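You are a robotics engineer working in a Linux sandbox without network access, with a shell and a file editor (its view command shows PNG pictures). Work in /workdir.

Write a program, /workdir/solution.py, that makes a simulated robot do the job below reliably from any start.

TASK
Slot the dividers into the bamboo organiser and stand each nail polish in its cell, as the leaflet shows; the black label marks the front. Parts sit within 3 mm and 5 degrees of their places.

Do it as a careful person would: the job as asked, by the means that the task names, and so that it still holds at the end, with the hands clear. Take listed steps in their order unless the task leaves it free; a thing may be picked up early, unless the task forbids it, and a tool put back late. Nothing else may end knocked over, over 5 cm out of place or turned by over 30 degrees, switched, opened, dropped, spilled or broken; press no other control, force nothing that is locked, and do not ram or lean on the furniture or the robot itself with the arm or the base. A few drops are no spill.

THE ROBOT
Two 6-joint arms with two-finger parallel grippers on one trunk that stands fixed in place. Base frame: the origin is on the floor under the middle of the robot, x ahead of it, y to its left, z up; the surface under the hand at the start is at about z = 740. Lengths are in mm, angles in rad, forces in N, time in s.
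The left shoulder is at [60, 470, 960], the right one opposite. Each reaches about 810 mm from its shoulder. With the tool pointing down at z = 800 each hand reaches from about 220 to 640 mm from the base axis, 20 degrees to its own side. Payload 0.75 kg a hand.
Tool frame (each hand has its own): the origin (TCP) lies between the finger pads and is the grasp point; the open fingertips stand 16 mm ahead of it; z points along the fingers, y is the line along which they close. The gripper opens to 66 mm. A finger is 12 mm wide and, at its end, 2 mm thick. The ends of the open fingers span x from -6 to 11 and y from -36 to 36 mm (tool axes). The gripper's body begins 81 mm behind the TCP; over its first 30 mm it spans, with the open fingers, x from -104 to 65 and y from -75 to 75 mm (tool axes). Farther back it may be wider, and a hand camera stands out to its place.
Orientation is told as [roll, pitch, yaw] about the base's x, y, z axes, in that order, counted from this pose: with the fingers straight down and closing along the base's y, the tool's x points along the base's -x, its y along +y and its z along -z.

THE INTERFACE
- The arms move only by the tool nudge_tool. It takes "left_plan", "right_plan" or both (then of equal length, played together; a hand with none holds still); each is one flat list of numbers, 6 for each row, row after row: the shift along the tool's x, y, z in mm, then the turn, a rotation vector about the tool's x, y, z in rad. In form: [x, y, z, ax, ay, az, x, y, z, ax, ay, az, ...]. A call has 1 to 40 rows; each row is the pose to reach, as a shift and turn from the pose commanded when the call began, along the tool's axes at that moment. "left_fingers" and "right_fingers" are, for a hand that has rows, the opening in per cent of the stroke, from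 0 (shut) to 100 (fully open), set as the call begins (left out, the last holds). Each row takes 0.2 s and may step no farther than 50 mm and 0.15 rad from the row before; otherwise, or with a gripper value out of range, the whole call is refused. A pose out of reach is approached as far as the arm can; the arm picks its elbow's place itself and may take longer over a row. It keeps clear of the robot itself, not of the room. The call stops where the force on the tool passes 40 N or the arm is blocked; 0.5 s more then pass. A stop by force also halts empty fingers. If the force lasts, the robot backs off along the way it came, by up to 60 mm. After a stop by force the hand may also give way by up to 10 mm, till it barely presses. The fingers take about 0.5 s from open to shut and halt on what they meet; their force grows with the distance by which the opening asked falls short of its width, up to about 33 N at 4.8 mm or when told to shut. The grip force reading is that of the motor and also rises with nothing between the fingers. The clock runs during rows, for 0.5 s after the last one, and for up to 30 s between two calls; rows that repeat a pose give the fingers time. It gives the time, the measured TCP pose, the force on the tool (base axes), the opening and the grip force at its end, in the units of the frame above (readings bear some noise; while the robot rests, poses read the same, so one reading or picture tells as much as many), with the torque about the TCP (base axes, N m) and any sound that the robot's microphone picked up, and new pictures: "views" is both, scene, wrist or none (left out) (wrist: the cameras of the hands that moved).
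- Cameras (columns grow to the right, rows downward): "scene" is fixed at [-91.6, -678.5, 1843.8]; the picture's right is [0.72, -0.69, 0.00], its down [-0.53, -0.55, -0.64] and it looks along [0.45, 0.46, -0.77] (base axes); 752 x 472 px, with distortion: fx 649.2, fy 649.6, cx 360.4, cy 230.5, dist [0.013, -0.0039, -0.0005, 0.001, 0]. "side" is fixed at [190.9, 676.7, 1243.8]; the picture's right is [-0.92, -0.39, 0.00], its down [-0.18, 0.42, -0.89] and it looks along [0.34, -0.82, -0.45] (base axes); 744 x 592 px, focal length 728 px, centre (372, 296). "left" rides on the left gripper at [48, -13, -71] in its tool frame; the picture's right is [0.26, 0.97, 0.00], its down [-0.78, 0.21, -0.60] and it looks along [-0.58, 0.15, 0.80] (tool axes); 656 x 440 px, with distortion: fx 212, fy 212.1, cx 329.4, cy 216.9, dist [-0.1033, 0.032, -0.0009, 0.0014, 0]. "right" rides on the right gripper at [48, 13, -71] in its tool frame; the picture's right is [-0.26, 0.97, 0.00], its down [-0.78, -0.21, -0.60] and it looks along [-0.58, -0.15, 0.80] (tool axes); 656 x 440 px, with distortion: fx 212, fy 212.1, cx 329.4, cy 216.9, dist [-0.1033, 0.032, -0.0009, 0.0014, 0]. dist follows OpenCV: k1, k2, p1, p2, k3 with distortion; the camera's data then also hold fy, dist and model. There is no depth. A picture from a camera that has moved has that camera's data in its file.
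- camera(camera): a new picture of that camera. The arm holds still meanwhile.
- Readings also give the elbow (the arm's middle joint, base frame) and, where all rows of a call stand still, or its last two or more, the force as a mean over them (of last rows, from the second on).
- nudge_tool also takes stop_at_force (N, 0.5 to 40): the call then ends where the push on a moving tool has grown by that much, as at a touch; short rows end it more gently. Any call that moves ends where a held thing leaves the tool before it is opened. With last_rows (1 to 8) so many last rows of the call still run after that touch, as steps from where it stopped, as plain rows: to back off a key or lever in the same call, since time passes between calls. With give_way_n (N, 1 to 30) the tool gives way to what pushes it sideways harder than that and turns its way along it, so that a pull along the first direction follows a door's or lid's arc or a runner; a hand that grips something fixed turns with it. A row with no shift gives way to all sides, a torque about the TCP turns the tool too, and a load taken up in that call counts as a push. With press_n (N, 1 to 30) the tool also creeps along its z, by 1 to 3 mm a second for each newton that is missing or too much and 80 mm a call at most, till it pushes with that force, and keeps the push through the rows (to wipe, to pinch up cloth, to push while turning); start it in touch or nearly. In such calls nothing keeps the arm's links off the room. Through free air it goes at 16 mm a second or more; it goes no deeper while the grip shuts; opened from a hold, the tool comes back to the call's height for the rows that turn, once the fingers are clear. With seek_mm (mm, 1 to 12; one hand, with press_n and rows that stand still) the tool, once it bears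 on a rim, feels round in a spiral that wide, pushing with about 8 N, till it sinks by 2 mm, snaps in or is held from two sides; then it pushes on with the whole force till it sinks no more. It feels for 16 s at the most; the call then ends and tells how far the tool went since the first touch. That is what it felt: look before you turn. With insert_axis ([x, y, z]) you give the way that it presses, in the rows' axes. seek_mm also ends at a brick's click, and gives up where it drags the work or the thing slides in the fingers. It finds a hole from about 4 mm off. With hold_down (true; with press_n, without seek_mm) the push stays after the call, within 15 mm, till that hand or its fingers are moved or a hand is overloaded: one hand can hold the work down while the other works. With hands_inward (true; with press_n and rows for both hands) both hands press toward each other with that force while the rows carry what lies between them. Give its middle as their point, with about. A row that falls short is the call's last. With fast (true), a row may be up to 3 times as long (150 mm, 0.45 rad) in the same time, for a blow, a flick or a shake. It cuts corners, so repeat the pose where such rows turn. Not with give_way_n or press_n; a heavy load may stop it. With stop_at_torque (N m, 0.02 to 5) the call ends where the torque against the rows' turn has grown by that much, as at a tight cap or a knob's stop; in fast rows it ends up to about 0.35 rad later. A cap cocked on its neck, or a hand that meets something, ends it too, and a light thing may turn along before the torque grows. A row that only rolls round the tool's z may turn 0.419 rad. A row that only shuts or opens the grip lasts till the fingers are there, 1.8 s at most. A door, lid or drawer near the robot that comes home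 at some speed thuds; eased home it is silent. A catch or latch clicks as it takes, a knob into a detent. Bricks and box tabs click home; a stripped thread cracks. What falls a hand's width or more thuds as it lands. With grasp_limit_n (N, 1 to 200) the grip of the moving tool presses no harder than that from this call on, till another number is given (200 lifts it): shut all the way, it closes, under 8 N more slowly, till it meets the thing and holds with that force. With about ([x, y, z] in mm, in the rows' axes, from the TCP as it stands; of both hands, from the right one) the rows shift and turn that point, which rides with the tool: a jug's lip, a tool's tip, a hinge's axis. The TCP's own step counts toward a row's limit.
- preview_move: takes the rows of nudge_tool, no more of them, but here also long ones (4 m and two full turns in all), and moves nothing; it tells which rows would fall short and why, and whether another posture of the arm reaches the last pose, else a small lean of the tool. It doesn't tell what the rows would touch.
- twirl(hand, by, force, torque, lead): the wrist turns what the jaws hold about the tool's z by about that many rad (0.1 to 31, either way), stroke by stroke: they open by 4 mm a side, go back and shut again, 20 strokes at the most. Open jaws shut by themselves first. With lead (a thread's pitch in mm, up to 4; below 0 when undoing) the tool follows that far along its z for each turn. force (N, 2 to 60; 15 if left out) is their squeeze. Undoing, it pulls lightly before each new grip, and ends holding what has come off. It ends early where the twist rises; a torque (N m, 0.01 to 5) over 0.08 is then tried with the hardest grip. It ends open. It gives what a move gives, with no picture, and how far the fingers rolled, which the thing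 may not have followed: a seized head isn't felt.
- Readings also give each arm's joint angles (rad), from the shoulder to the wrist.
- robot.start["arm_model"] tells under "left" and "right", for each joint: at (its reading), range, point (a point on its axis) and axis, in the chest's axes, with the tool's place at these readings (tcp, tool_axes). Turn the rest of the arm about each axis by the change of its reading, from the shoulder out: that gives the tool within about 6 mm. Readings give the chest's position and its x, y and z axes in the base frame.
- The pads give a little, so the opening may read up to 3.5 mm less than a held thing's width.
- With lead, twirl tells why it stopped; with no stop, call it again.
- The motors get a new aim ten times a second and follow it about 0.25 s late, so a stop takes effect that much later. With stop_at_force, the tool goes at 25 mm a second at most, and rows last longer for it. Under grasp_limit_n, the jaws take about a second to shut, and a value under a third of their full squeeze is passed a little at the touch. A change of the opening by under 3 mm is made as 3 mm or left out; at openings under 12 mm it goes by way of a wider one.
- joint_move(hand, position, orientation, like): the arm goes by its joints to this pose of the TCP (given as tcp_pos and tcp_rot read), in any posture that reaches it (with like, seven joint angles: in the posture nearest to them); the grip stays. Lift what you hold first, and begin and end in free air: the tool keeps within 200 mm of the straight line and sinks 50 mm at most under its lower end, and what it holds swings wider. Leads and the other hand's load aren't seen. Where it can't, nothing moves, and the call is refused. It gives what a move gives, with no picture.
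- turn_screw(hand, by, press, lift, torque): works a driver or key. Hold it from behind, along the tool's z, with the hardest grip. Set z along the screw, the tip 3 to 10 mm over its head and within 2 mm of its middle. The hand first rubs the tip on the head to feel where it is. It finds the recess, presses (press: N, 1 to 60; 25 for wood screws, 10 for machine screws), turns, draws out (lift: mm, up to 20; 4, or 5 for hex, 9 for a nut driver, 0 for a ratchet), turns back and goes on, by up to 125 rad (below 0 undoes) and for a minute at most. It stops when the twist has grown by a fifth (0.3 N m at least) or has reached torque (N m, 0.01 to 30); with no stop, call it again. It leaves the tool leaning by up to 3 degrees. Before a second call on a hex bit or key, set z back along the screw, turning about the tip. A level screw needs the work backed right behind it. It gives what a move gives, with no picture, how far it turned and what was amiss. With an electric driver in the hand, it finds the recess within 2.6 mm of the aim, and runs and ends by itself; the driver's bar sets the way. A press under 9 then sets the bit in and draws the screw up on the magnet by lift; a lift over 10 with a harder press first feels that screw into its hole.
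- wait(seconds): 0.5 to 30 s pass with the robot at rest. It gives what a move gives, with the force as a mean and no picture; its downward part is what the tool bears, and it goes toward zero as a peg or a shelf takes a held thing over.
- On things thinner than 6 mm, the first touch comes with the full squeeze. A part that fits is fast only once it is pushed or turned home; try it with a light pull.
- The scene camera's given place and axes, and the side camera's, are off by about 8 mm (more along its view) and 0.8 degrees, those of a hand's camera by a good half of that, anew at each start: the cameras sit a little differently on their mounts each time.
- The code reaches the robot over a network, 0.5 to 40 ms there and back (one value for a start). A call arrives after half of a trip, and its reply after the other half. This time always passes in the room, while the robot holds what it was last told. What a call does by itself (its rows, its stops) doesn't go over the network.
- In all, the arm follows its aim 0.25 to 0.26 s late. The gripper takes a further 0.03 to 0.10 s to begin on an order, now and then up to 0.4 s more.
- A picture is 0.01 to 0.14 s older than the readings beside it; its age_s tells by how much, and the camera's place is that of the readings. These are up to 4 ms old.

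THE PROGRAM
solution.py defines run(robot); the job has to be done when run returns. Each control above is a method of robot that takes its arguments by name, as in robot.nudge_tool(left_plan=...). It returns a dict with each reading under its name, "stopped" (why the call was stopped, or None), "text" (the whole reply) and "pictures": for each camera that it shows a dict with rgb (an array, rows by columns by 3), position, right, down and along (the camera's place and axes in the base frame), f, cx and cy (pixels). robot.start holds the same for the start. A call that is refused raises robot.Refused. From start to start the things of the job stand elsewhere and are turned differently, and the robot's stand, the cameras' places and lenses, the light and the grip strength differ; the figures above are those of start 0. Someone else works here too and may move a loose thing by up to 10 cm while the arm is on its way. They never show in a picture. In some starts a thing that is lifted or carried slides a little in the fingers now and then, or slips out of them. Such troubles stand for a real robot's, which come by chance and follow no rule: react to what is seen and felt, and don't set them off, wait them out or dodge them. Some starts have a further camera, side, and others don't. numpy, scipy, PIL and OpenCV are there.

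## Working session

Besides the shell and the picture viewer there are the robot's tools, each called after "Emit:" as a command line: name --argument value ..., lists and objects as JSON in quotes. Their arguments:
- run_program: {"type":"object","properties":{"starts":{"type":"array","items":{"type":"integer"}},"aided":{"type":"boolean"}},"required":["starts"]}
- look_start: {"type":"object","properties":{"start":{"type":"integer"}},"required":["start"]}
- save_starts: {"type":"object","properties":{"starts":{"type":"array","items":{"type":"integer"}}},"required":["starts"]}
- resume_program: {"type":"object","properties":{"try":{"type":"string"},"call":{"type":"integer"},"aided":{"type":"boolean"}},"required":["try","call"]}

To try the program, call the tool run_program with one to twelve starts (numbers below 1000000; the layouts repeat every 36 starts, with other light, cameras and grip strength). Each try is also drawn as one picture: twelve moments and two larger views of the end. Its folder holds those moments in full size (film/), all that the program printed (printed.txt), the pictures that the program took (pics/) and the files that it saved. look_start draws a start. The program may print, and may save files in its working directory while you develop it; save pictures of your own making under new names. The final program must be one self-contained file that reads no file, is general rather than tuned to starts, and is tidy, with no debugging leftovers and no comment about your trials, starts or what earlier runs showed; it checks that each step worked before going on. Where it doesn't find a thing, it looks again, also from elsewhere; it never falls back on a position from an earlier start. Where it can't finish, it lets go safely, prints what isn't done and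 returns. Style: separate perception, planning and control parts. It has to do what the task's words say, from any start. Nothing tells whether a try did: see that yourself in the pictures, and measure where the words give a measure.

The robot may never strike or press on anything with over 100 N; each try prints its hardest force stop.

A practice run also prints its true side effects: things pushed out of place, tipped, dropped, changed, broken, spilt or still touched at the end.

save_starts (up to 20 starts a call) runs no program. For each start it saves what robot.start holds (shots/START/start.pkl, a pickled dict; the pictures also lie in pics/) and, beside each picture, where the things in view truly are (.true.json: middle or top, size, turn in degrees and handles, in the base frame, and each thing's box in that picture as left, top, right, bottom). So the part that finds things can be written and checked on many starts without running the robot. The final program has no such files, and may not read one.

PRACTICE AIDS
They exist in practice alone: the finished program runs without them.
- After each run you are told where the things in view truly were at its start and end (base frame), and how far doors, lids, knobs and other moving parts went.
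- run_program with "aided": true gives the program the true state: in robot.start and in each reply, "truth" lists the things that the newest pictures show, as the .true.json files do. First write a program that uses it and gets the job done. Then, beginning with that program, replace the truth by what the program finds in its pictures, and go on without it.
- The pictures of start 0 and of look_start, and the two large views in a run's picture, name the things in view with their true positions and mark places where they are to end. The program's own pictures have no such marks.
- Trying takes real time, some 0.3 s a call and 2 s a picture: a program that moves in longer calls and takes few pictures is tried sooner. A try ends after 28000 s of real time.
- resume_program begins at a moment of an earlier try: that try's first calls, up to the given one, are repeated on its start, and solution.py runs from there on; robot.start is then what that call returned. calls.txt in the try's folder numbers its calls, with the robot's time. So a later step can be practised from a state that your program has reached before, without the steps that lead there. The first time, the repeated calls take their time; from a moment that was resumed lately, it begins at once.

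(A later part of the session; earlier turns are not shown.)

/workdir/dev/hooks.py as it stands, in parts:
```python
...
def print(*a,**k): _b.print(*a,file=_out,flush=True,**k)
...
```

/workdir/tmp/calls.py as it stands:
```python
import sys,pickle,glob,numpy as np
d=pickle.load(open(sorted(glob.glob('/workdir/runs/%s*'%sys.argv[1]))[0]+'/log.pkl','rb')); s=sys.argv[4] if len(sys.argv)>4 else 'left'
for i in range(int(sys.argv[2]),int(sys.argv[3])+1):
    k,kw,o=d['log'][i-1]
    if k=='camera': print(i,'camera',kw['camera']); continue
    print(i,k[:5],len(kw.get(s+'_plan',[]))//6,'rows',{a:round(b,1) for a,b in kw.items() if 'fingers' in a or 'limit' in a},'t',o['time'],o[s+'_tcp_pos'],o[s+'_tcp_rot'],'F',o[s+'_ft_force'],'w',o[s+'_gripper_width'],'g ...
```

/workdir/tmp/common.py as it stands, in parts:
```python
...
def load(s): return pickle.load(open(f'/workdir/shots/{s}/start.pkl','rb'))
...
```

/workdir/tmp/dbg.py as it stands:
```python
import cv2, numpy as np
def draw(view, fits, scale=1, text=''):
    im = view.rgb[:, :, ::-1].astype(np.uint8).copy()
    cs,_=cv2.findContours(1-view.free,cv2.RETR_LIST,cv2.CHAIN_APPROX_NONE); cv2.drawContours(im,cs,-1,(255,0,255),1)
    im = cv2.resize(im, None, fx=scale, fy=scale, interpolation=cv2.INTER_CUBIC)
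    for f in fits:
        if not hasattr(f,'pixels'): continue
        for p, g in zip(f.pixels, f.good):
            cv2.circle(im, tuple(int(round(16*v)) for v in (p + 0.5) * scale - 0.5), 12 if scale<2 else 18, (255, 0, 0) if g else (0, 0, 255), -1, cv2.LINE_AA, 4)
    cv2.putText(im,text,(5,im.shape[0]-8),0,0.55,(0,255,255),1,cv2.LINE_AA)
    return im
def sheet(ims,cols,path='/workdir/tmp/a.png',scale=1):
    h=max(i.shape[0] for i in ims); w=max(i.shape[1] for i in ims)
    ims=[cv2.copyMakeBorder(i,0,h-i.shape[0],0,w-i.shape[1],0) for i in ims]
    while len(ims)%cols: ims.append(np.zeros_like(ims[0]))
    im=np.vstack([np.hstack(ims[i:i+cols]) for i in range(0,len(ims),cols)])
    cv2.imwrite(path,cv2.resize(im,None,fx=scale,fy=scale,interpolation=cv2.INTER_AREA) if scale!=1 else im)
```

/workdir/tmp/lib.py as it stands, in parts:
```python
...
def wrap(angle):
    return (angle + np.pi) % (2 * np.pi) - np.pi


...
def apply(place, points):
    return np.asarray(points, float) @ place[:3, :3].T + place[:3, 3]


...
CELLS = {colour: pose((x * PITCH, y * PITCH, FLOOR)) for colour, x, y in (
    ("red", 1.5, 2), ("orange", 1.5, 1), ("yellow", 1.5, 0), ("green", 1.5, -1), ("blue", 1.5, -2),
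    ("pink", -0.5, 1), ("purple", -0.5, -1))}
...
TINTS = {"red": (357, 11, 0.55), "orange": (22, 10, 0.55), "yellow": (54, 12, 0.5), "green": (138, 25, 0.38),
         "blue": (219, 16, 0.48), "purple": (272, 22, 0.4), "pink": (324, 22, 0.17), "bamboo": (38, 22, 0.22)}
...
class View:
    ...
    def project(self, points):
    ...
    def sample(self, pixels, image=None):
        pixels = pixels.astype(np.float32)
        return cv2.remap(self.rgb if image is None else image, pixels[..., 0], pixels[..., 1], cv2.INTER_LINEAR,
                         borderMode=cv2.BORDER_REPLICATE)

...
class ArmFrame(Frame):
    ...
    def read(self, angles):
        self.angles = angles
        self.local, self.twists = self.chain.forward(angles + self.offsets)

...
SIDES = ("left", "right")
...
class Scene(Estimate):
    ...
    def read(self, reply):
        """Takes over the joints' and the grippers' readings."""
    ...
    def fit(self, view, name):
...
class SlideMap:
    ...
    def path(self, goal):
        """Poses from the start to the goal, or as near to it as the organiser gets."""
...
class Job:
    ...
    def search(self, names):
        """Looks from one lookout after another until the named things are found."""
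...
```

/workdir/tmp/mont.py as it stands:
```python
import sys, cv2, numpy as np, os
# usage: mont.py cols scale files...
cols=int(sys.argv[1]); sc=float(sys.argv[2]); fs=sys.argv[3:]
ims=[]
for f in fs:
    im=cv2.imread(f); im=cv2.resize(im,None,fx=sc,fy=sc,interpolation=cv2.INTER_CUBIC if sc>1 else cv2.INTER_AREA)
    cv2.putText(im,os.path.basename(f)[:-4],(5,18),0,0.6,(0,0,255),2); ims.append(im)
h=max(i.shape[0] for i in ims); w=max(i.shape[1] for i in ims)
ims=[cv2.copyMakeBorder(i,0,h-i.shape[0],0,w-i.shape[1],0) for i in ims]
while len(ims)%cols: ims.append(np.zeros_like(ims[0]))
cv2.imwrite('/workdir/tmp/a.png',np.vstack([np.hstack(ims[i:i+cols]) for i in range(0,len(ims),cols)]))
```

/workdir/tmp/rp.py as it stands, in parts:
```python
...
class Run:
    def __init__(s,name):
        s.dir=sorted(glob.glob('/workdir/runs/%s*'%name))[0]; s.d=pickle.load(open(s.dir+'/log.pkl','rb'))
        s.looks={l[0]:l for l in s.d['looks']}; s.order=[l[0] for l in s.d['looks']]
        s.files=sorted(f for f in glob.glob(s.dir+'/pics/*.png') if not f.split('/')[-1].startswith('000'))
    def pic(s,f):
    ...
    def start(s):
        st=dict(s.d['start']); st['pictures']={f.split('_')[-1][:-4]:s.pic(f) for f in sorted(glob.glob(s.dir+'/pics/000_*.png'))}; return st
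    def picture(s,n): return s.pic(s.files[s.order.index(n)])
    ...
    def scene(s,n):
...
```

View /workdir/tmp/a.png

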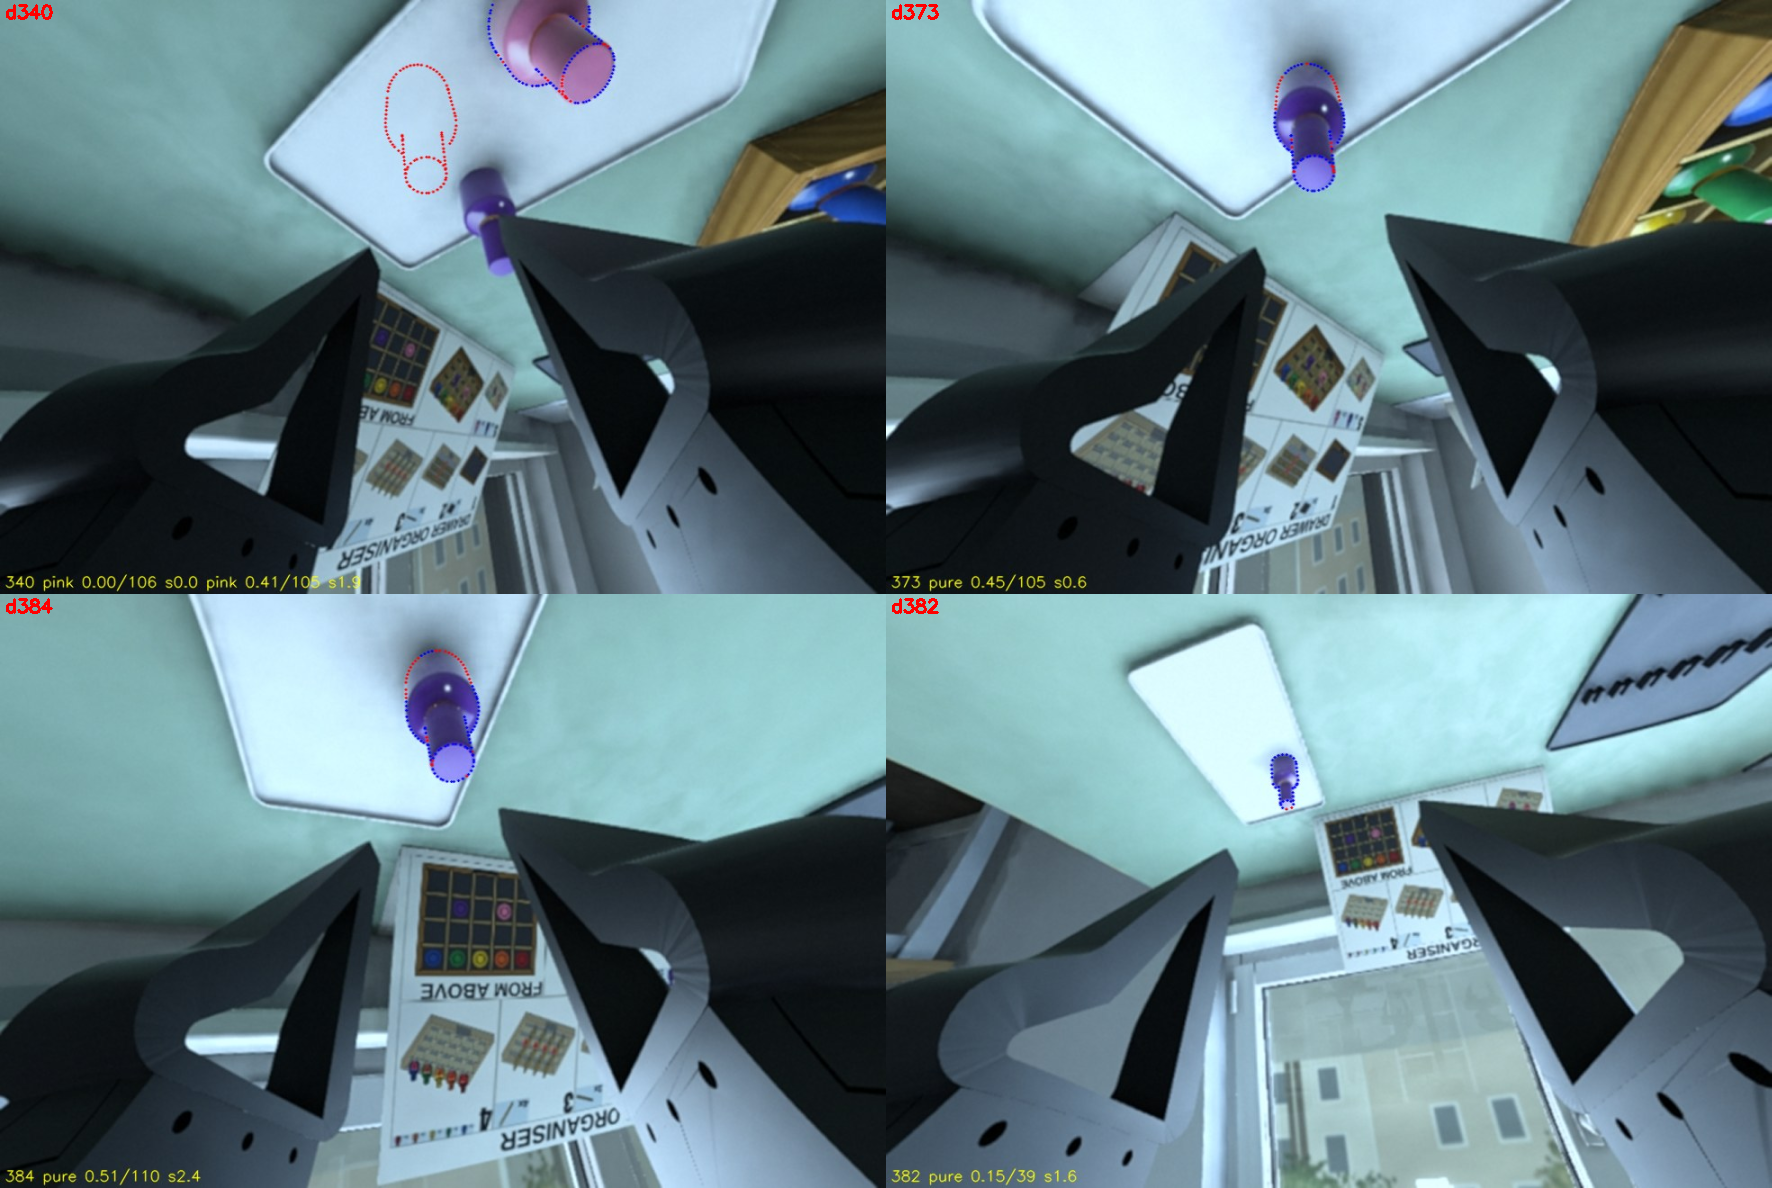

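```bash
cd /workdir && ls runs | tr '\n' ' '; cat > tmp/t14.py <<'E'
# hues of bottles per run and camera with white-balance candidates
from rp import *
import os
out={}
for d in sorted(glob.glob('/workdir/runs/02[1-3]*')):
    name=d.split('/')[-1]
    if not os.path.exists(d+'/log.pkl'): continue
    r=Run(name); rec=[]
    txt=open(d+'/dbg.txt').read().split('\n')
    import re
    want=[]
    for l in txt:
        m=re.match(r'\s+\[(\d+)\] (left |right):(.*)',l)
        if m:
            for c in CELLS:
                mm=re.search(c[:3]+c[-1]+r' ([\d.]+)/(\d+)',m.group(3))
                if mm and int(m.group(1))>20 and int(m.group(1))<400: want.append((int(m.group(1)),c))
    seen={}
    for n,c in want:
        if n not in r.looks: continue
        cam=r.looks[n][1]
        seen[cam,c]=seen.get((cam,c),0)+1
        if seen[cam,c]>3: continue
        try: sc,v=r.scene(n)
        except Exception as e: continue
        if not hasattr(sc,'lost'): sc.lost=set()
        f=sc.fit(v,c)
        if not hasattr(f,'good') or f.good.mean()<0.6: continue
        axis=v.project(apply(f.pose,np.outer([20,30,50,60,70],Z)))
        nearest=axis[np.linalg.norm(f.pixels[:,None]-axis,axis=2).argmin(1)]
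        inside=np.stack([f.pixels+(nearest-f.pixels)*p for p in (0.25,0.5)])
        rec.append((n,cam,c,v.sample(inside).reshape(-1,3)))
    pics={cam:[r.picture(n)['rgb'][::4,::4] for n in r.order[:14] if r.looks[n][1]==cam] for cam in SIDES}
    st=r.start()
    out[name]=dict(rec=rec,pics=pics,start={c:st['pictures'][c]['rgb'] for c in SIDES})
    print(name,len(rec),flush=True)
pickle.dump(out,open('/workdir/tmp/hues.pkl','wb'))
E
cd tmp && time python t14.py
```

```text
003_start3 004_start0 004_start11 004_start30 004_start4 005_start4 006_start4 007_start4 008_start4 009_start4 010_start4 011_start4 012_start4 013_start4 014_start4 015_start4 016_start1 016_start4 017_start1 018_start1 018_start3 019_start3 020_start2 021_start0 021_start2 021_start26 021_start5 021_start6 022_start36 022_start45 022_start53 022_start62 023_start43 023_start47 023_start49 023_start51 023_start66 021_start0 0
021_start2 31
021_start26 0
021_start5 32
021_start6 41
022_start36 13
022_start45 20
022_start53 39
022_start62 0
023_start43 0
023_start47 42
023_start49 42
023_start51 42
023_start66 0
real	0m43.062s
user	1m17.079s
sys	0m0.707s
```

```bash
cd /workdir/tmp && python - <<'E'
from rp import *
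r=Run('023_start43'); print(len(r.files),len(r.order),r.files[:3],r.files[-2:], r.order[:5])
try: r.scene(21)
except Exception as e:
    import traceback; traceback.print_exc()
E
ls ../runs/023_start43/pics | head; ls ../runs/023_start43/pics | wc -l
```

```text
827 827 ['/workdir/runs/023_start43/pics/004_left.png', '/workdir/runs/023_start43/pics/005_right.png', '/workdir/runs/023_start43/pics/008_left.png'] ['/workdir/runs/023_start43/pics/996_right.png', '/workdir/runs/023_start43/pics/998_right.png'] [4, 5, 7, 8, 10]
000_left.json
000_left.png
000_right.json
000_right.png
000_scene.json
000_scene.png
000_side.json
000_side.png
004_left.json
004_left.png
1662
```

```bash
cd /workdir/tmp && sed -i "s|s.files=sorted(f for f in glob.glob(s.dir+'/pics/\*.png') if not f.split('/')\[-1\].startswith('000'))|s.files=sorted((f for f in glob.glob(s.dir+'/pics/*.png') if not f.split('/')[-1].startswith('000')),key=lambda f:int(f.split('/')[-1].split('_')[0]))|" rp.py && python t14.py >/dev/null && cat > t15.py <<'E'
from rp import *
D=pickle.load(open('hues.pkl','rb'))
def hue(rgb):
    h=cv2.cvtColor(rgb[None].astype(np.float32)/255,cv2.COLOR_RGB2HSV)[0]
    w=h[:,1]*(h[:,2]>0.12); z=(w*np.exp(1j*np.radians(h[:,0]))).sum(); return np.degrees(np.angle(z))%360,np.median(h[:,1])
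def white(ims):
    p=np.vstack([i.reshape(-1,3) for i in ims]).astype(float)
    p=p[(p.max(1)<250)&(p.min(1)>40)]
    l=np.log(p); ch=l-l.mean(1,keepdims=True); m=np.zeros(3)
    for s in (0.2,0.1,0.07,0.05,0.05):
        w=np.exp(-((ch-m)**2).sum(1)/2/s**2)*p.mean(1)**WP; m=(ch*w[:,None]).sum(0)/w.sum()
    return np.exp(m)
for WP in (None,0,2):
  allh={c:[] for c in CELLS}
  for name,d in D.items():
    for cam in SIDES:
        rec=[x for x in d['rec'] if x[1]==cam]
        if not rec: continue
        w=np.ones(3) if WP is None else white(d['pics'][cam][:3])
        row=[]
        for c in CELLS:
            hs=[hue(x[3]/w) for x in rec if x[2]==c]
            allh[c]+=[(np.degrees(wrap(np.radians(h-TINTS[c][0]))),s) for h,s in hs]
            row.append('%4.0f/%.2f'%(np.degrees(wrap(np.radians(hs[0][0]-TINTS[c][0]))),hs[0][1]) if hs else '    -    ')
        if WP!=0: print(name,cam[0],w,*row)
  print('WP',WP,*['%s %.0f+-%.1f [%.0f %.0f] s%.2f'%(c,np.mean(a:=np.array(allh[c])[:,0]),a.std(),a.min(),a.max(),np.array(allh[c])[:,1].min()) for c in CELLS],sep='\n  ')
E
python t15.py
```

```text
021_start2 l [1. 1. 1.]    4/0.72    2/0.73   -2/0.65   -9/0.52    3/0.66   12/0.39     -    
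021_start2 r [1. 1. 1.]    0/0.50   -3/0.60   -2/0.64    2/0.42    4/0.53    6/0.32   -9/0.42
021_start5 l [1. 1. 1.]    4/0.74    3/0.72   -2/0.70   -7/0.53    2/0.62   10/0.30     -    
021_start5 r [1. 1. 1.]    1/0.50   -2/0.61   -3/0.66   -1/0.38    3/0.54   11/0.33   -7/0.44
021_start6 l [1. 1. 1.]    3/0.70    1/0.76   -3/0.67   -5/0.53    2/0.65    7/0.34   -3/0.60
021_start6 r [1. 1. 1.]   -1/0.52   -3/0.61   -4/0.67    3/0.38    4/0.55    9/0.36   -7/0.46
022_start36 l [1. 1. 1.]    4/0.70    4/0.71   -1/0.61     -         -         -         -    
022_start36 r [1. 1. 1.]   -4/0.46   -3/0.58    1/0.60     -         -         -         -    
022_start45 l [1. 1. 1.]    3/0.74    2/0.74   -2/0.64   -7/0.51     -         -         -    
022_start45 r [1. 1. 1.]   -0/0.52   -3/0.62   -3/0.64   -0/0.39     -         -         -    
022_start53 l [1. 1. 1.]    4/0.74    0/0.69   -1/0.59  -10/0.48    2/0.63    8/0.24   -1/0.58
022_start53 r [1. 1. 1.]   -3/0.56   -5/0.61   -3/0.61    5/0.41    4/0.57    4/0.33  -11/0.49
023_start43 l [1. 1. 1.]    4/0.71    3/0.74   -1/0.68   -6/0.54    1/0.71    7/0.29  -10/0.51
023_start43 r [1. 1. 1.]  -13/0.38   -1/0.46   13/0.55   20/0.48    0/0.64     -      -26/0.50
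023_start47 l [1. 1. 1.]    3/0.73    1/0.76   -3/0.75   -8/0.54    2/0.68   12/0.37   -2/0.59
023_start47 r [1. 1. 1.]    1/0.49   -2/0.60   -1/0.63    1/0.38    2/0.56    9/0.33  -10/0.43
023_start49 l [1. 1. 1.]    6/0.72    3/0.73   -3/0.67  -10/0.52    1/0.59   17/0.33    2/0.56
023_start49 r [1. 1. 1.]    1/0.48    1/0.62   -1/0.61    1/0.30   -1/0.51   15/0.31   -4/0.41
023_start51 l [1. 1. 1.]    4/0.70    3/0.74   -1/0.72   -4/0.54    1/0.68    9/0.36   -4/0.60
023_start51 r [1. 1. 1.]   -1/0.51   -3/0.59   -3/0.64    3/0.41    3/0.54    8/0.34   -8/0.42
WP
  None
  red 2+-4.1 [-14 9] s0.35
  orange -1+-2.9 [-7 4] s0.42
  yellow -3+-4.1 [-9 13] s0.46
  green -6+-9.7 [-31 20] s0.30
  blue 2+-3.9 [-14 5] s0.49
  pink 12+-5.3 [4 25] s0.13
  purple -6+-7.9 [-31 5] s0.23
WP
  0
  red 3+-2.4 [-2 8] s0.48
  orange -2+-2.9 [-8 3] s0.55
  yellow -7+-2.6 [-13 -2] s0.57
  green -10+-8.1 [-35 1] s0.28
  blue 3+-4.0 [-14 7] s0.46
  pink 16+-3.9 [10 25] s0.17
  purple 0+-4.4 [-5 8] s0.23
021_start2 l [0.99 1.01 1.  ]    4/0.73    1/0.74   -4/0.66  -10/0.51    4/0.66   13/0.40     -    
021_start2 r [0.97 1.02 1.01]    0/0.52   -5/0.61   -6/0.65   -0/0.39    6/0.51    9/0.35   -5/0.42
021_start5 l [0.96 1.05 0.99]    3/0.75   -1/0.73   -9/0.71   -8/0.48    6/0.60    9/0.36     -    
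021_start5 r [0.98 1.02 0.99]   -0/0.52   -4/0.61   -6/0.66   -0/0.36    6/0.53   10/0.35   -5/0.45
021_start6 l [0.97 1.02 1.01]    3/0.72   -1/0.77   -7/0.68   -7/0.50    4/0.64   10/0.37    1/0.61
021_start6 r [0.98 1.02 1.  ]   -2/0.54   -4/0.62   -7/0.67    2/0.35    5/0.54   10/0.38   -5/0.47
022_start36 l [0.99 1.03 0.99]    3/0.70    2/0.71   -5/0.61     -         -         -         -    
022_start36 r [0.91 1.05 1.05]   -3/0.53   -7/0.64  -13/0.65     -         -         -         -    
022_start45 l [0.97 1.02 1.01]    3/0.75    0/0.75   -6/0.65   -9/0.48     -         -         -    
022_start45 r [0.98 1.03 1.  ]   -2/0.54   -5/0.63   -8/0.65   -0/0.36     -         -         -    
022_start53 l [0.96 1.04 1.  ]    3/0.75   -3/0.70   -8/0.60  -11/0.45    6/0.62    7/0.30    2/0.60
022_start53 r [0.96 1.01 1.03]   -1/0.58   -6/0.64   -7/0.63    1/0.38    5/0.54   10/0.36   -6/0.48
023_start43 l [0.96 1.03 1.01]    3/0.73   -0/0.75   -7/0.70   -8/0.50    4/0.69    9/0.34   -5/0.52
023_start43 r [0.84 1.06 1.12]   -3/0.51   -7/0.60  -10/0.65    4/0.35    5/0.52     -       -5/0.47
023_start47 l [0.98 1.03 0.99]    2/0.74   -1/0.77   -7/0.75   -8/0.52    4/0.67   10/0.40   -1/0.61
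023_start47 r [0.97 1.03 1.  ]   -1/0.52   -5/0.62   -7/0.64    0/0.34    5/0.54    9/0.37   -5/0.44
023_start49 l [0.99 1.04 0.97]    4/0.71    0/0.72   -7/0.66   -7/0.49    4/0.60   10/0.36    2/0.59
023_start49 r [1.   1.03 0.98]   -2/0.48   -1/0.61   -4/0.60    7/0.29    2/0.52    7/0.32   -5/0.44
023_start51 l [0.95 1.05 1.01]    3/0.72   -1/0.75   -8/0.74   -5/0.50    4/0.66   11/0.42    1/0.62
023_start51 r [0.96 1.05 0.99]   -4/0.55   -8/0.61  -12/0.66    4/0.35    9/0.52    8/0.40   -2/0.45
WP
  2
  red 1+-2.7 [-4 7] s0.48
  orange -4+-3.1 [-10 2] s0.55
  yellow -9+-2.9 [-16 -4] s0.56
  green -8+-9.0 [-36 7] s0.29
  blue 5+-3.7 [-10 10] s0.47
  pink 12+-3.9 [5 22] s0.20
  purple -1+-4.1 [-6 8] s0.26
```

```bash
cd /workdir/tmp && cat > t16.py <<'E'
from rp import *
def white(p,WP=0):
    p=p.reshape(-1,3).astype(float)
    p=p[(p.max(1)<250)&(p.min(1)>40)]
    l=np.log(p); ch=l-l.mean(1,keepdims=True); m=np.zeros(3)
    for s in (0.2,0.1,0.07,0.05,0.05):
        w=np.exp(-((ch-m)**2).sum(1)/2/s**2)*p.mean(1)**WP; m=(ch*w[:,None]).sum(0)/w.sum()
    return np.exp(m)
for name in sys.argv[1:]:
    r=Run(name)
    for cam in SIDES:
        ns=[n for n in r.order if r.looks[n][1]==cam and n<380][::5]
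        for n in ns:
            sc,v=r.scene(n); m=cv2.erode(1-v.free,np.ones((25,25),np.uint8))>0
            p=v.rgb[m]; p=p[p.mean(1)>25]; f=np.exp(np.median(np.log(p+1)-np.log(p+1).mean(1,keepdims=True),axis=0))
            print(name,cam,n,'mode',white(v.rgb[::4,::4]),'fingers',f,len(p),'mean %.0f'%v.rgb.mean(),v.rgb.mean((0,1))/v.rgb.mean())
E
python t16.py 023_start43 023_start49
```

```text
023_start43 left 4 mode [0.96 1.03 1.02] fingers [0.94 1.01 1.06] 70228 mean 124 [0.97 1.03 1.  ]
023_start43 left 24 mode [0.94 1.06 1.01] fingers [0.98 1.02 1.  ] 50450 mean 95 [1.   1.05 0.94]
023_start43 left 49 mode [0.94 1.03 1.03] fingers [0.95 1.01 1.04] 92738 mean 88 [0.99 1.03 0.98]
023_start43 left 71 mode [0.95 1.   1.06] fingers [0.95 1.01 1.04] 87462 mean 66 [1.05 1.02 0.93]
023_start43 left 93 mode [0.95 1.05 1.01] fingers [0.98 1.02 1.  ] 51143 mean 101 [0.99 1.05 0.97]
023_start43 left 118 mode [0.95 1.02 1.04] fingers [0.95 1.01 1.04] 90461 mean 69 [1.02 1.03 0.95]
023_start43 left 140 mode [0.95 1.05 1.01] fingers [0.98 1.02 1.  ] 52977 mean 87 [1.07 1.04 0.9 ]
023_start43 left 163 mode [0.96 1.03 1.01] fingers [0.98 1.02 1.  ] 49415 mean 71 [1.11 1.03 0.85]
023_start43 left 184 mode [0.95 1.04 1.01] fingers [0.97 1.02 1.01] 49289 mean 82 [1.06 1.04 0.89]
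023_start43 left 203 mode [0.94 1.04 1.02] fingers [0.97 1.02 1.01] 54678 mean 107 [0.95 1.04 1.01]
023_start43 left 236 mode [0.95 1.02 1.04] fingers [0.94 1.01 1.04] 77599 mean 104 [0.97 1.03 1.  ]
023_start43 left 282 mode [0.95 1.02 1.04] fingers [0.95 1.01 1.05] 70168 mean 93 [0.98 1.03 0.99]
023_start43 left 325 mode [0.94 1.04 1.02] fingers [0.94 1.01 1.06] 70889 mean 140 [0.95 1.04 1.02]
023_start43 left 342 mode [0.94 1.04 1.02] fingers [0.94 1.01 1.06] 66877 mean 122 [0.95 1.04 1.02]
023_start43 left 370 mode [0.95 1.02 1.04] fingers [0.95 1.01 1.04] 70232 mean 99 [0.98 1.03 0.99]
023_start43 right 5 mode [0.84 1.05 1.14] fingers [0.82 1.02 1.19] 75224 mean 112 [0.85 1.04 1.11]
023_start43 right 33 mode [0.84 1.03 1.16] fingers [0.82 1.03 1.16] 84760 mean 127 [0.86 1.04 1.1 ]
023_start43 right 66 mode [0.84 1.03 1.15] fingers [0.82 1.03 1.17] 78672 mean 116 [0.86 1.04 1.1 ]
023_start43 right 90 mode [0.84 1.03 1.16] fingers [0.82 1.03 1.16] 83819 mean 124 [0.86 1.04 1.09]
023_start43 right 129 mode [0.84 1.03 1.14] fingers [0.82 1.03 1.17] 74818 mean 116 [0.86 1.04 1.1 ]
023_start43 right 162 mode [0.84 1.03 1.16] fingers [0.83 1.03 1.16] 81389 mean 124 [0.86 1.04 1.1 ]
023_start43 right 193 mode [0.84 1.03 1.15] fingers [0.82 1.03 1.17] 78410 mean 122 [0.86 1.04 1.1 ]
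023_start43 right 225 mode [0.84 1.04 1.15] fingers [0.82 1.03 1.18] 73528 mean 116 [0.86 1.04 1.11]
023_start43 right 247 mode [0.83 1.07 1.13] fingers [0.83 1.04 1.16] 66775 mean 126 [0.87 1.05 1.08]
023_start43 right 268 mode [0.83 1.08 1.12] fingers [0.82 1.03 1.16] 72529 mean 136 [0.84 1.06 1.1 ]
023_start43 right 294 mode [0.84 1.07 1.12] fingers [0.84 1.04 1.13] 69111 mean 109 [0.89 1.05 1.06]
023_start43 right 321 mode [0.83 1.08 1.12] fingers [0.83 1.03 1.16] 60601 mean 111 [0.88 1.06 1.07]
023_start43 right 335 mode [0.82 1.08 1.13] fingers [0.82 1.03 1.18] 78969 mean 118 [0.85 1.06 1.09]
023_start43 right 349 mode [0.83 1.06 1.13] fingers [0.83 1.02 1.18] 74237 mean 133 [0.84 1.05 1.12]
023_start43 right 371 mode [0.83 1.07 1.12] fingers [0.84 1.03 1.16] 52587 mean 104 [0.9  1.05 1.05]
023_start49 left 4 mode [0.99 1.03 0.98] fingers [0.98 1.01 1.01] 75876 mean 118 [1.01 1.03 0.96]
023_start49 left 24 mode [0.99 1.03 0.98] fingers [1.   1.01 0.98] 62190 mean 129 [1.01 1.03 0.96]
023_start49 left 47 mode [0.99 1.   1.01] fingers [1.01 1.02 0.97] 88953 mean 87 [1.07 1.02 0.91]
023_start49 left 70 mode [1. 1. 1.] fingers [1.   1.02 0.98] 91324 mean 85 [1.09 1.02 0.89]
023_start49 left 91 mode [1.   1.01 0.98] fingers [1.   1.02 0.98] 91577 mean 83 [1.08 1.03 0.89]
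023_start49 left 110 mode [0.98 1.04 0.98] fingers [1.03 1.03 0.95] 69284 mean 100 [1.04 1.05 0.91]
023_start49 left 135 mode [0.98 1.04 0.98] fingers [1.04 1.04 0.93] 98520 mean 119 [1.02 1.04 0.95]
023_start49 left 160 mode [0.99 1.05 0.97] fingers [1.03 1.02 0.95] 60892 mean 103 [1.09 1.04 0.87]
023_start49 left 182 mode [1.   1.04 0.96] fingers [1.04 1.02 0.94] 59949 mean 84 [1.15 1.04 0.81]
023_start49 left 205 mode [1.01 1.04 0.96] fingers [1.04 1.02 0.95] 59028 mean 96 [1.1  1.04 0.86]
023_start49 left 249 mode [1.   1.02 0.98] fingers [0.99 1.02 0.99] 83638 mean 110 [1.03 1.03 0.94]
023_start49 left 307 mode [1.   1.02 0.98] fingers [0.99 1.02 0.98] 83596 mean 112 [1.02 1.03 0.95]
023_start49 left 356 mode [1.   1.02 0.98] fingers [0.99 1.02 0.99] 78993 mean 104 [1.03 1.03 0.94]
023_start49 right 5 mode [0.98 1.01 1.01] fingers [0.98 1.01 1.02] 78567 mean 167 [1.01 1.01 0.98]
023_start49 right 25 mode [0.98 0.99 1.03] fingers [1.01 1.01 0.97] 90146 mean 142 [0.99 1.02 0.99]
023_start49 right 63 mode [0.99 1.01 1.  ] fingers [0.98 1.01 1.  ] 77728 mean 144 [1.01 1.02 0.97]
023_start49 right 96 mode [0.99 1.01 1.  ] fingers [0.99 1.01 0.99] 78833 mean 152 [1.01 1.01 0.97]
023_start49 right 127 mode [0.99 1.01 1.  ] fingers [0.99 1.01 0.99] 80061 mean 162 [1.01 1.01 0.98]
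023_start49 right 159 mode [0.99 1.01 1.  ] fingers [0.99 1.01 0.99] 77466 mean 150 [1.01 1.01 0.97]
023_start49 right 198 mode [0.99 1.01 1.  ] fingers [0.98 1.01 0.99] 77871 mean 157 [1.01 1.01 0.97]
023_start49 right 218 mode [1.   1.02 0.98] fingers [0.99 1.02 0.97] 90667 mean 163 [1.02 1.   0.98]
023_start49 right 250 mode [1.02 1.02 0.96] fingers [1.03 1.03 0.94] 88656 mean 143 [1.05 1.01 0.94]
023_start49 right 286 mode [1.02 1.02 0.96] fingers [1.01 1.02 0.96] 91502 mean 149 [1.04 1.02 0.94]
023_start49 right 310 mode [0.99 1.03 0.98] fingers [0.98 1.02 0.99] 79680 mean 156 [1.01 1.03 0.96]
023_start49 right 331 mode [0.96 1.07 0.98] fingers [0.98 1.02 0.99] 66198 mean 146 [0.99 1.04 0.98]
023_start49 right 357 mode [1.   1.03 0.97] fingers [1.01 1.02 0.96] 80044 mean 124 [1.04 1.02 0.95]
```

```bash
cd /workdir && cat tmp/slips.py; grep -H "slipped\|left the" runs/0{15,16,17,18,19,20,21,22,23}*/dbg.txt | cut -c1-200; python - <<'E'
import pickle,glob,numpy as np
for d in sorted(glob.glob('runs/0[12]*')):
    try: L=pickle.load(open(d+'/log.pkl','rb'))['log']
    except Exception as e: continue
    if not any(o.get('truth') for k,kw,o in L): continue
    # jumps of bottles on tray or rack/leaflet/tray
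    last={}; ev=[]
    for i,(k,kw,o) in enumerate(L):
        for t in o.get('truth') or []:
            n=t['name']
            if 'divider' in n or 'bottle' in n or 'organiser' in n: continue
            c=np.array(t.get('centre',t.get('top')))
            if n in last and np.linalg.norm(c-last[n])>4: ev.append((i+1,n,last[n],c))
            last[n]=c
    print(d,list(last),ev[:4])
E
```

```text
import pickle,sys,glob,numpy as np
for name in sys.argv[1:]:
    d=pickle.load(open(glob.glob('/workdir/runs/%s*/log.pkl'%name)[0],'rb')); print(name)
    last=None
    for i,(k,kw,o) in enumerate(d['log']):
        if k=='camera': continue
        for s in ('left','right'):
            w=o[s+'_gripper_width']
            if (o[s+'_grasp_force']>10 and not 7<w<13) or 'left the tool' in (o['stopped'] or ''):
                T=[t for t in o.get('truth') or [] if 'organ' not in t['name'] and 'tray' not in t['name']]
                if not T or (s+'_plan' not in kw): continue
                p=np.array(o[s+'_tcp_pos']); t=min(T,key=lambda t:np.linalg.norm(t['centre']-p))
                print('  ',i+1,s[0],'t',o['time'],'rows',len(kw[s+'_plan'])//6,'z',p[2],'dz %.0f'%(p[2]-t['centre'][2]),'tilt',t['tilt'],'w',w,'g',o[s+'_grasp_force'],'F',o[s+'_ft_force'],(o['stopped'] or '')[:60])
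runs/015_start4/dbg.txt:[78] !! nudge_tool stopped in row 6 (left hand): the held thing left the tool; the commanded pose is now the measured one ['stopped in row 6 (left hand): the held thing left th
runs/016_start4/dbg.txt:[108] TROUBLE a long divider slipped out of the fingers
runs/017_start1/dbg.txt:[41] TROUBLE a long divider slipped out of the fingers
runs/018_start3/dbg.txt:[267] TROUBLE the orange bottle slipped out of the fingers
runs/021_start2/dbg.txt:[267] TROUBLE the red bottle slipped out of the fingers
runs/021_start2/dbg.txt:[398] TROUBLE the purple bottle slipped out of the fingers
runs/021_start5/dbg.txt:[293] TROUBLE the orange bottle slipped out of the fingers
runs/021_start6/dbg.txt:[326] TROUBLE the pink bottle slipped out of the fingers
runs/022_start36/dbg.txt:[338] TROUBLE the red bottle slipped out of the fingers
runs/022_start36/dbg.txt:[491] TROUBLE the purple bottle slipped out of the fingers
runs/023_start66/dbg.txt:[56] TROUBLE a long divider slipped out of the fingers
runs/015_start4 ['white tray'] []
runs/016_start1 ['white tray'] []
runs/016_start4 ['white tray'] []
runs/017_start1 ['white tray'] []
runs/018_start1 ['white tray'] []
runs/018_start3 ['white tray'] []
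runs/019_start3 ['white tray'] []
runs/020_start2 ['white tray'] []
runs/021_start0 ['white tray'] []
runs/021_start2 ['white tray'] []
runs/021_start26 ['mirror leaflet', 'white tray'] []
runs/021_start5 ['mirror leaflet', 'white tray'] []
runs/021_start6 ['white tray'] []
runs/022_start36 ['white tray'] []
runs/022_start45 ['white tray'] []
runs/022_start53 ['white tray'] []
runs/022_start62 ['white tray'] []
runs/023_start43 ['white tray'] []
runs/023_start47 ['white tray'] []
runs/023_start49 ['white tray'] []
runs/023_start51 ['white tray'] []
runs/023_start66 ['white tray'] []
```

```bash
cd /workdir && python - <<'E'
import pickle,glob,numpy as np
np.set_printoptions(precision=1,suppress=True,linewidth=200)
for d in sorted(glob.glob('runs/0[12]*')):
    try: L=pickle.load(open(d+'/log.pkl','rb'))['log']
    except Exception as e: continue
    for i,(k,kw,o) in enumerate(L):
        if k=='camera': continue
        for s in ('left','right'):
            prev=[x for x in L[:i] if x[0]!='camera']
            if not prev: continue
            w0=prev[-1][2][s+'_gripper_width']; w=o[s+'_gripper_width']
            if (prev[-1][2][s+'_grasp_force']>10 and w0>1.5 and w<w0/3) or ('left the tool' in (o['stopped'] or '') and s+' hand' in o['stopped']):
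                j=max(j for j in range(i) if L[j][1].get(s+'_fingers')==0)
                print(d[5:],i+1,s,'since shut %.1f s'%(o['time']-L[j][2]['time']),'calls',i-j,'moved',np.array(o[s+'_tcp_pos'])-L[j][2][s+'_tcp_pos'],'rows',len(kw.get(s+'_plan',[]))//6,(o['stopped'] or '')[:40],[l for l in o['text'].split('\n') if 'thud' in l or 'sound' in l])
L=pickle.load(open('runs/023_start43/log.pkl','rb'))['log']
print(L[10][2]['truth'])
last=None
for i,(k,kw,o) in enumerate(L[:345]):
    T=[t for t in o.get('truth') or [] if 'pink' in t['name']]
    if T and (last is None or np.abs(np.array(T[0]['centre'])-last).max()>1): last=np.array(T[0]['centre']); print(i+1,k,T[0])
E
```

```text
015_start4 78 left since shut 2.2 s calls 1 moved [ 1.1 -0.6 53.4] rows 9 stopped in row 6 (left hand): the held t []
016_start4 108 left since shut 6.2 s calls 2 moved [ -96.7 -116.2   77.6] rows 32 stopped in row 14 (left hand): the held  []
017_start1 41 left since shut 12.3 s calls 6 moved [-223.3 -212.9   83.3] rows 4 stopped in row 4 (left hand): the held t []
018_start3 267 right since shut 2.0 s calls 1 moved [-1.4 -3.9 77.6] rows 28 stopped in row 5 (right hand): the held  []
021_start2 267 right since shut 2.5 s calls 1 moved [-0.6  0.7 86.8] rows 32 stopped in row 7 (right hand): the held  []
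021_start2 398 right since shut 2.0 s calls 1 moved [ 0.   1.1 84. ] rows 30 stopped in row 5 (right hand): the held  []
021_start5 293 right since shut 1.9 s calls 1 moved [ 0.3 -0.6 71.9] rows 29 stopped in row 5 (right hand): the held  []
021_start6 326 right since shut 2.3 s calls 1 moved [ 0.9 -1.1 94.5] rows 34 stopped in row 7 (right hand): the held  []
022_start36 338 right since shut 2.1 s calls 1 moved [-1.6  0.3 81.9] rows 40 stopped in row 5 (right hand): the held  []
022_start36 491 right since shut 2.1 s calls 1 moved [-0.9  1.1 84.2] rows 33 stopped in row 5 (right hand): the held  []
023_start66 56 left since shut 2.5 s calls 1 moved [ 0.1 -0.9 63.6] rows 9 stopped in row 9 (left hand): the held t []
[{'name': 'long divider', 'centre': [561.0, 330.0, 765.0], 'size': [257.0, 5.0, 40.0], 'yaw': -1.0, 'tilt': 0, 'foot_top_z': [745.0, 785.0]}, {'name': 'long divider', 'centre': [560.0, 264.0, 765.0], 'size': [257.0, 5.0, 40.0], 'yaw': -1.0, 'tilt': 0, 'foot_top_z': [745.0, 785.0]}, {'name': 'long divider', 'centre': [559.0, 198.0, 765.0], 'size': [257.0, 5.0, 40.0], 'yaw': -1.0, 'tilt': 0, 'foot_top_z': [745.0, 785.0]}, {'name': 'short divider', 'centre': [562.0, 363.0, 765.0], 'size': [206.0, 5.0, 40.0], 'yaw': -1.0, 'tilt': 0, 'foot_top_z': [745.0, 785.0]}, {'name': 'short divider', 'centre': [561.0, 297.0, 765.0], 'size': [206.0, 5.0, 40.0], 'yaw': -1.0, 'tilt': 0, 'foot_top_z': [745.0, 785.0]}, {'name': 'short divider', 'centre': [560.0, 231.0, 765.0], 'size': [206.0, 5.0, 40.0], 'yaw': -1.0, 'tilt': 0, 'foot_top_z': [745.0, 785.0]}, {'name': 'short divider', 'centre': [559.0, 165.0, 765.0], 'size': [206.0, 5.0, 40.0], 'yaw': -1.0, 'tilt': 0, 'foot_top_z': [745.0, 785.0]}, {'name': 'nail polish bottle', 'centre': [592.0, -337.0, 784.0], 'size': [36.0, 36.0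, 78.0], 'yaw': -90.0, 'tilt': 0, 'foot_top_z': [745.0, 823.0]}, {'name': 'nail polish bottle', 'centre': [528.0, -263.0, 784.0], 'size': [36.0, 36.0, 78.0], 'yaw': -90.0, 'tilt': 0, 'foot_top_z': [745.0, 823.0]}, {'name': 'nail polish bottle', 'centre': [464.0, -337.0, 784.0], 'size': [36.0, 36.0, 78.0], 'yaw': -90.0, 'tilt': 0, 'foot_top_z': [745.0, 823.0]}, {'name': 'nail polish bottle', 'centre': [656.0, -263.0, 784.0], 'size': [36.0, 36.0, 78.0], 'yaw': -90.0, 'tilt': 0, 'foot_top_z': [745.0, 823.0]}, {'name': 'nail polish bottle', 'centre': [464.0, -263.0, 784.0], 'size': [36.0, 36.0, 78.0], 'yaw': -90.0, 'tilt': 0, 'foot_top_z': [745.0, 823.0]}, {'name': 'nail polish bottle', 'centre': [528.0, -337.0, 784.0], 'size': [36.0, 36.0, 78.0], 'yaw': -90.0, 'tilt': 0, 'foot_top_z': [745.0, 823.0]}, {'name': 'nail polish bottle', 'centre': [592.0, -263.0, 784.0], 'size': [36.0, 36.0, 78.0], 'yaw': -90.0, 'tilt': 0, 'foot_top_z': [745.0, 823.0]}, {'name': 'bamboo organiser', 'centre': [540.0, -40.0, 763.0], 'size': [274.0, 223.0, 46.0], 'yaw': -90.0, 'tilt': 0, 'foot_top_z': [740.0, 786.0]}, {'name': 'white tray', 'centre': [560.0, -300.0, 745.0], 'size': [150.0, 270.0, 11.0], 'yaw': -90.0, 'tilt': 0, 'foot_top_z': [740.0, 751.0]}]
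```

```bash
cd /workdir && python - <<'E'
import pickle,glob,numpy as np
np.set_printoptions(precision=1,suppress=True,linewidth=200)
for d in sorted(glob.glob('runs/02*')):
    L=pickle.load(open(d+'/log.pkl','rb'))['log']
    B0=np.array([t['centre'] for t in L[10][2]['truth'] if 'bottle' in t['name']]+[t['centre'] for t in L[4][2]['truth'] if 'bottle' in t['name']])
    seen=[]
    for i,(k,kw,o) in enumerate(L):
        for t in o.get('truth') or []:
            if 'bottle' not in t['name']: continue
            c=np.array(t['centre'])
            if c[2]<786.5 and c[1]<-100+0 and np.linalg.norm(B0-c,axis=1).min()>6 and c[0]>400 and not any(np.linalg.norm(c-s)<3 for s in seen):
                seen.append(c); print(d,i+1,k,c,t['tilt'],t['yaw'],'nearest',B0[np.linalg.norm(B0-c,axis=1).argmin()])
E
python tmp/calls.py 023_start43 318 326 right
```

```text
runs/021_start2 267 nudge_tool [ 635. -230.  784.] 0 -82.0 nearest [ 642. -237.  784.]
runs/021_start5 420 nudge_tool [ 614. -145.  785.] 0 -89.0 nearest [ 592. -313.  784.]
runs/021_start5 420 nudge_tool [ 615. -197.  785.] 0 -88.0 nearest [ 592. -313.  784.]
runs/021_start5 420 nudge_tool [ 511. -149.  785.] 0 -88.0 nearest [ 528. -313.  784.]
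runs/021_start6 377 nudge_tool [ 616. -138.  785.] 0 -91.0 nearest [ 592. -263.  784.]
runs/022_start36 530 nudge_tool [ 532. -132.  785.] 0 -90.0 nearest [ 528. -363.  784.]
runs/022_start36 530 nudge_tool [ 531. -183.  785.] 0 -90.0 nearest [ 528. -363.  784.]
runs/022_start36 530 nudge_tool [ 531. -235.  785.] 0 -89.0 nearest [ 528. -363.  784.]
runs/022_start36 530 nudge_tool [ 428. -184.  785.] 0 -87.0 nearest [ 464. -363.  784.]
runs/022_start36 531 nudge_tool [ 563. -139.  785.] 0 -90.0 nearest [ 592. -363.  784.]
runs/022_start36 531 nudge_tool [ 562. -190.  785.] 0 -90.0 nearest [ 592. -363.  784.]
runs/022_start36 531 nudge_tool [ 561. -242.  785.] 0 -90.0 nearest [ 592. -363.  784.]
runs/022_start36 531 nudge_tool [ 459. -190.  785.] 0 -87.0 nearest [ 464. -363.  784.]
runs/022_start36 545 nudge_tool [ 612. -138.  785.] 0 -89.0 nearest [ 592. -363.  784.]
runs/022_start36 545 nudge_tool [ 612. -190.  785.] 0 -89.0 nearest [ 592. -363.  784.]
runs/022_start36 545 nudge_tool [ 612. -241.  785.] 0 -89.0 nearest [ 592. -363.  784.]
runs/022_start36 545 nudge_tool [ 509. -191.  785.] 0 -86.0 nearest [ 528. -363.  784.]
runs/022_start45 370 nudge_tool [ 411. -117.  785.] 0 -125.0 nearest [ 464. -363.  784.]
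runs/022_start45 466 nudge_tool [ 612. -131.  785.] 0 -91.0 nearest [ 592. -363.  784.]
runs/022_start45 466 nudge_tool [ 611. -181.  785.] 0 -91.0 nearest [ 592. -363.  784.]
runs/022_start45 466 nudge_tool [ 611. -233.  785.] 0 -91.0 nearest [ 592. -363.  784.]
runs/022_start45 466 nudge_tool [ 508. -182.  785.] 0 -91.0 nearest [ 528. -363.  784.]
runs/022_start53 386 nudge_tool [ 614. -141.  785.] 0 -90.0 nearest [ 592. -313.  784.]
runs/022_start53 386 nudge_tool [ 614. -193.  785.] 0 -89.0 nearest [ 592. -313.  784.]
runs/022_start53 386 nudge_tool [ 513. -143.  785.] 0 -90.0 nearest [ 528. -313.  784.]
runs/023_start49 375 nudge_tool [ 663. -142.  785.] 0 -90.0 nearest [ 642. -263.  784.]
318 nudge 4 rows {'right_fingers': 48.5} t 575.0 [387.3, -142.2, 812.4] [-0.032, -0.311, 0.358] F [2.8, 5.9, 2.9] w 32.2 g 0.0  []
319 nudge 10 rows {} t 577.5 [386.6, -141.7, 883.6] [-0.028, -0.311, 0.354] F [-0.9, -1.2, -8.6] w 32.2 g 0.0  []
320 camera left
321 camera right
322 nudge 20 rows {'left_fingers': 100.0, 'right_fingers': 66.7} t 582.9 [595.2, -338.3, 876.6] [0.031, -0.326, 1.236] F [-20.1, -1.9, -1.3] w 44.2 g 0.1  []
323 camera right
324 nudge 31 rows {'left_fingers': 100.0, 'right_fingers': 100.0} t 590.0 [495.5, -235.4, 1025.8] [-0.026, -0.168, 0.023] F [-11.9, -8.7, -6.2] w 66.0 g 0.1  []
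325 camera left
326 camera right
```

```bash
cd /workdir && python - <<'E'
import pickle,glob,numpy as np
L=pickle.load(open('runs/023_start43/log.pkl','rb'))['log']
for i in (302,304,306,309,313,321,322,323,326,340,354):
    print(i,L[i-1][0],[ (t['centre']) for t in L[i-1][2].get('truth') or [] if 'bottle' in t['name'] and t['centre'][1]<-200])
E
ls runs/023_start43/ | grep -v "^d[0-9]"; cat runs/023_start43/printed.txt | tail -20; cd runs/023_start43/pics; python ../../../tmp/mont.py 3 0.8 005_right.png 285_right.png 304_right.png 323_right.png 326_right.png 354_right.png
```

```text
302 camera [[464.0, -263.0, 784.0], [528.0, -337.0, 784.0], [592.0, -263.0, 784.0]]
304 camera [[464.0, -263.0, 784.0], [528.0, -337.0, 784.0], [592.0, -263.0, 784.0]]
306 camera [[464.0, -263.0, 784.0], [528.0, -337.0, 784.0], [592.0, -263.0, 784.0]]
309 nudge_tool [[464.0, -263.0, 784.0], [528.0, -337.0, 784.0], [592.0, -263.0, 784.0]]
313 camera [[528.0, -337.0, 784.0], [592.0, -263.0, 784.0]]
321 camera [[528.0, -337.0, 784.0], [592.0, -263.0, 784.0]]
322 nudge_tool [[528.0, -337.0, 784.0], [592.0, -263.0, 784.0]]
323 camera [[528.0, -337.0, 784.0], [592.0, -263.0, 784.0]]
326 camera [[528.0, -337.0, 784.0], [592.0, -263.0, 784.0]]
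340 camera [[528.0, -337.0, 784.0], [592.0, -263.0, 784.0]]
354 camera [[528.0, -337.0, 784.0], [592.0, -263.0, 784.0]]
calls.txt
dbg.txt
film
film.png
log.pkl
pics
printed.txt
solution.py
[71] TROUBLE a long divider does not find its second groove
[338] TROUBLE not found: the pink bottle
[481] TROUBLE the purple bottle does not stay where it is seen
[591] TROUBLE the purple bottle does not stay where it is seen
[703] TROUBLE the purple bottle does not stay where it is seen
[815] TROUBLE the purple bottle does not stay where it is seen
[925] TROUBLE the purple bottle does not stay where it is seen
[1041] TROUBLE the purple bottle does not stay where it is seen
[1153] TROUBLE the purple bottle does not stay where it is seen
[1269] TROUBLE the purple bottle does not stay where it is seen
[1379] TROUBLE the purple bottle does not stay where it is seen
    if _S[name]>_OPT.get(name,99): raise SystemError('dev stop')
SystemError: dev stop
calls 1453 looks 827 real 2423 cpu 186
[ WARN:0@0.018] global loadsave.cpp:275 findDecoder imread_('285_right.png'): can't open/read file: check file path/integrity
Traceback (most recent call last):
  File "/workdir/runs/023_start43/pics/../../../tmp/mont.py", line 6, in <module>
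    im=cv2.imread(f); im=cv2.resize(im,None,fx=sc,fy=sc,interpolation=cv2.INTER_CUBIC if sc>1 else cv2.INTER_AREA)
                         ~~~~~~~~~~^^^^^^^^^^^^^^^^^^^^^^^^^^^^^^^^^^^^^^^^^^^^^^^^^^^^^^^^^^^^^^^^^^^^^^^^^^^^^^^
cv2.error: OpenCV(4.12.0) /io/opencv/modules/imgproc/src/resize.cpp:4208: error: (-215:Assertion failed) !ssize.empty() in function 'resize'
```

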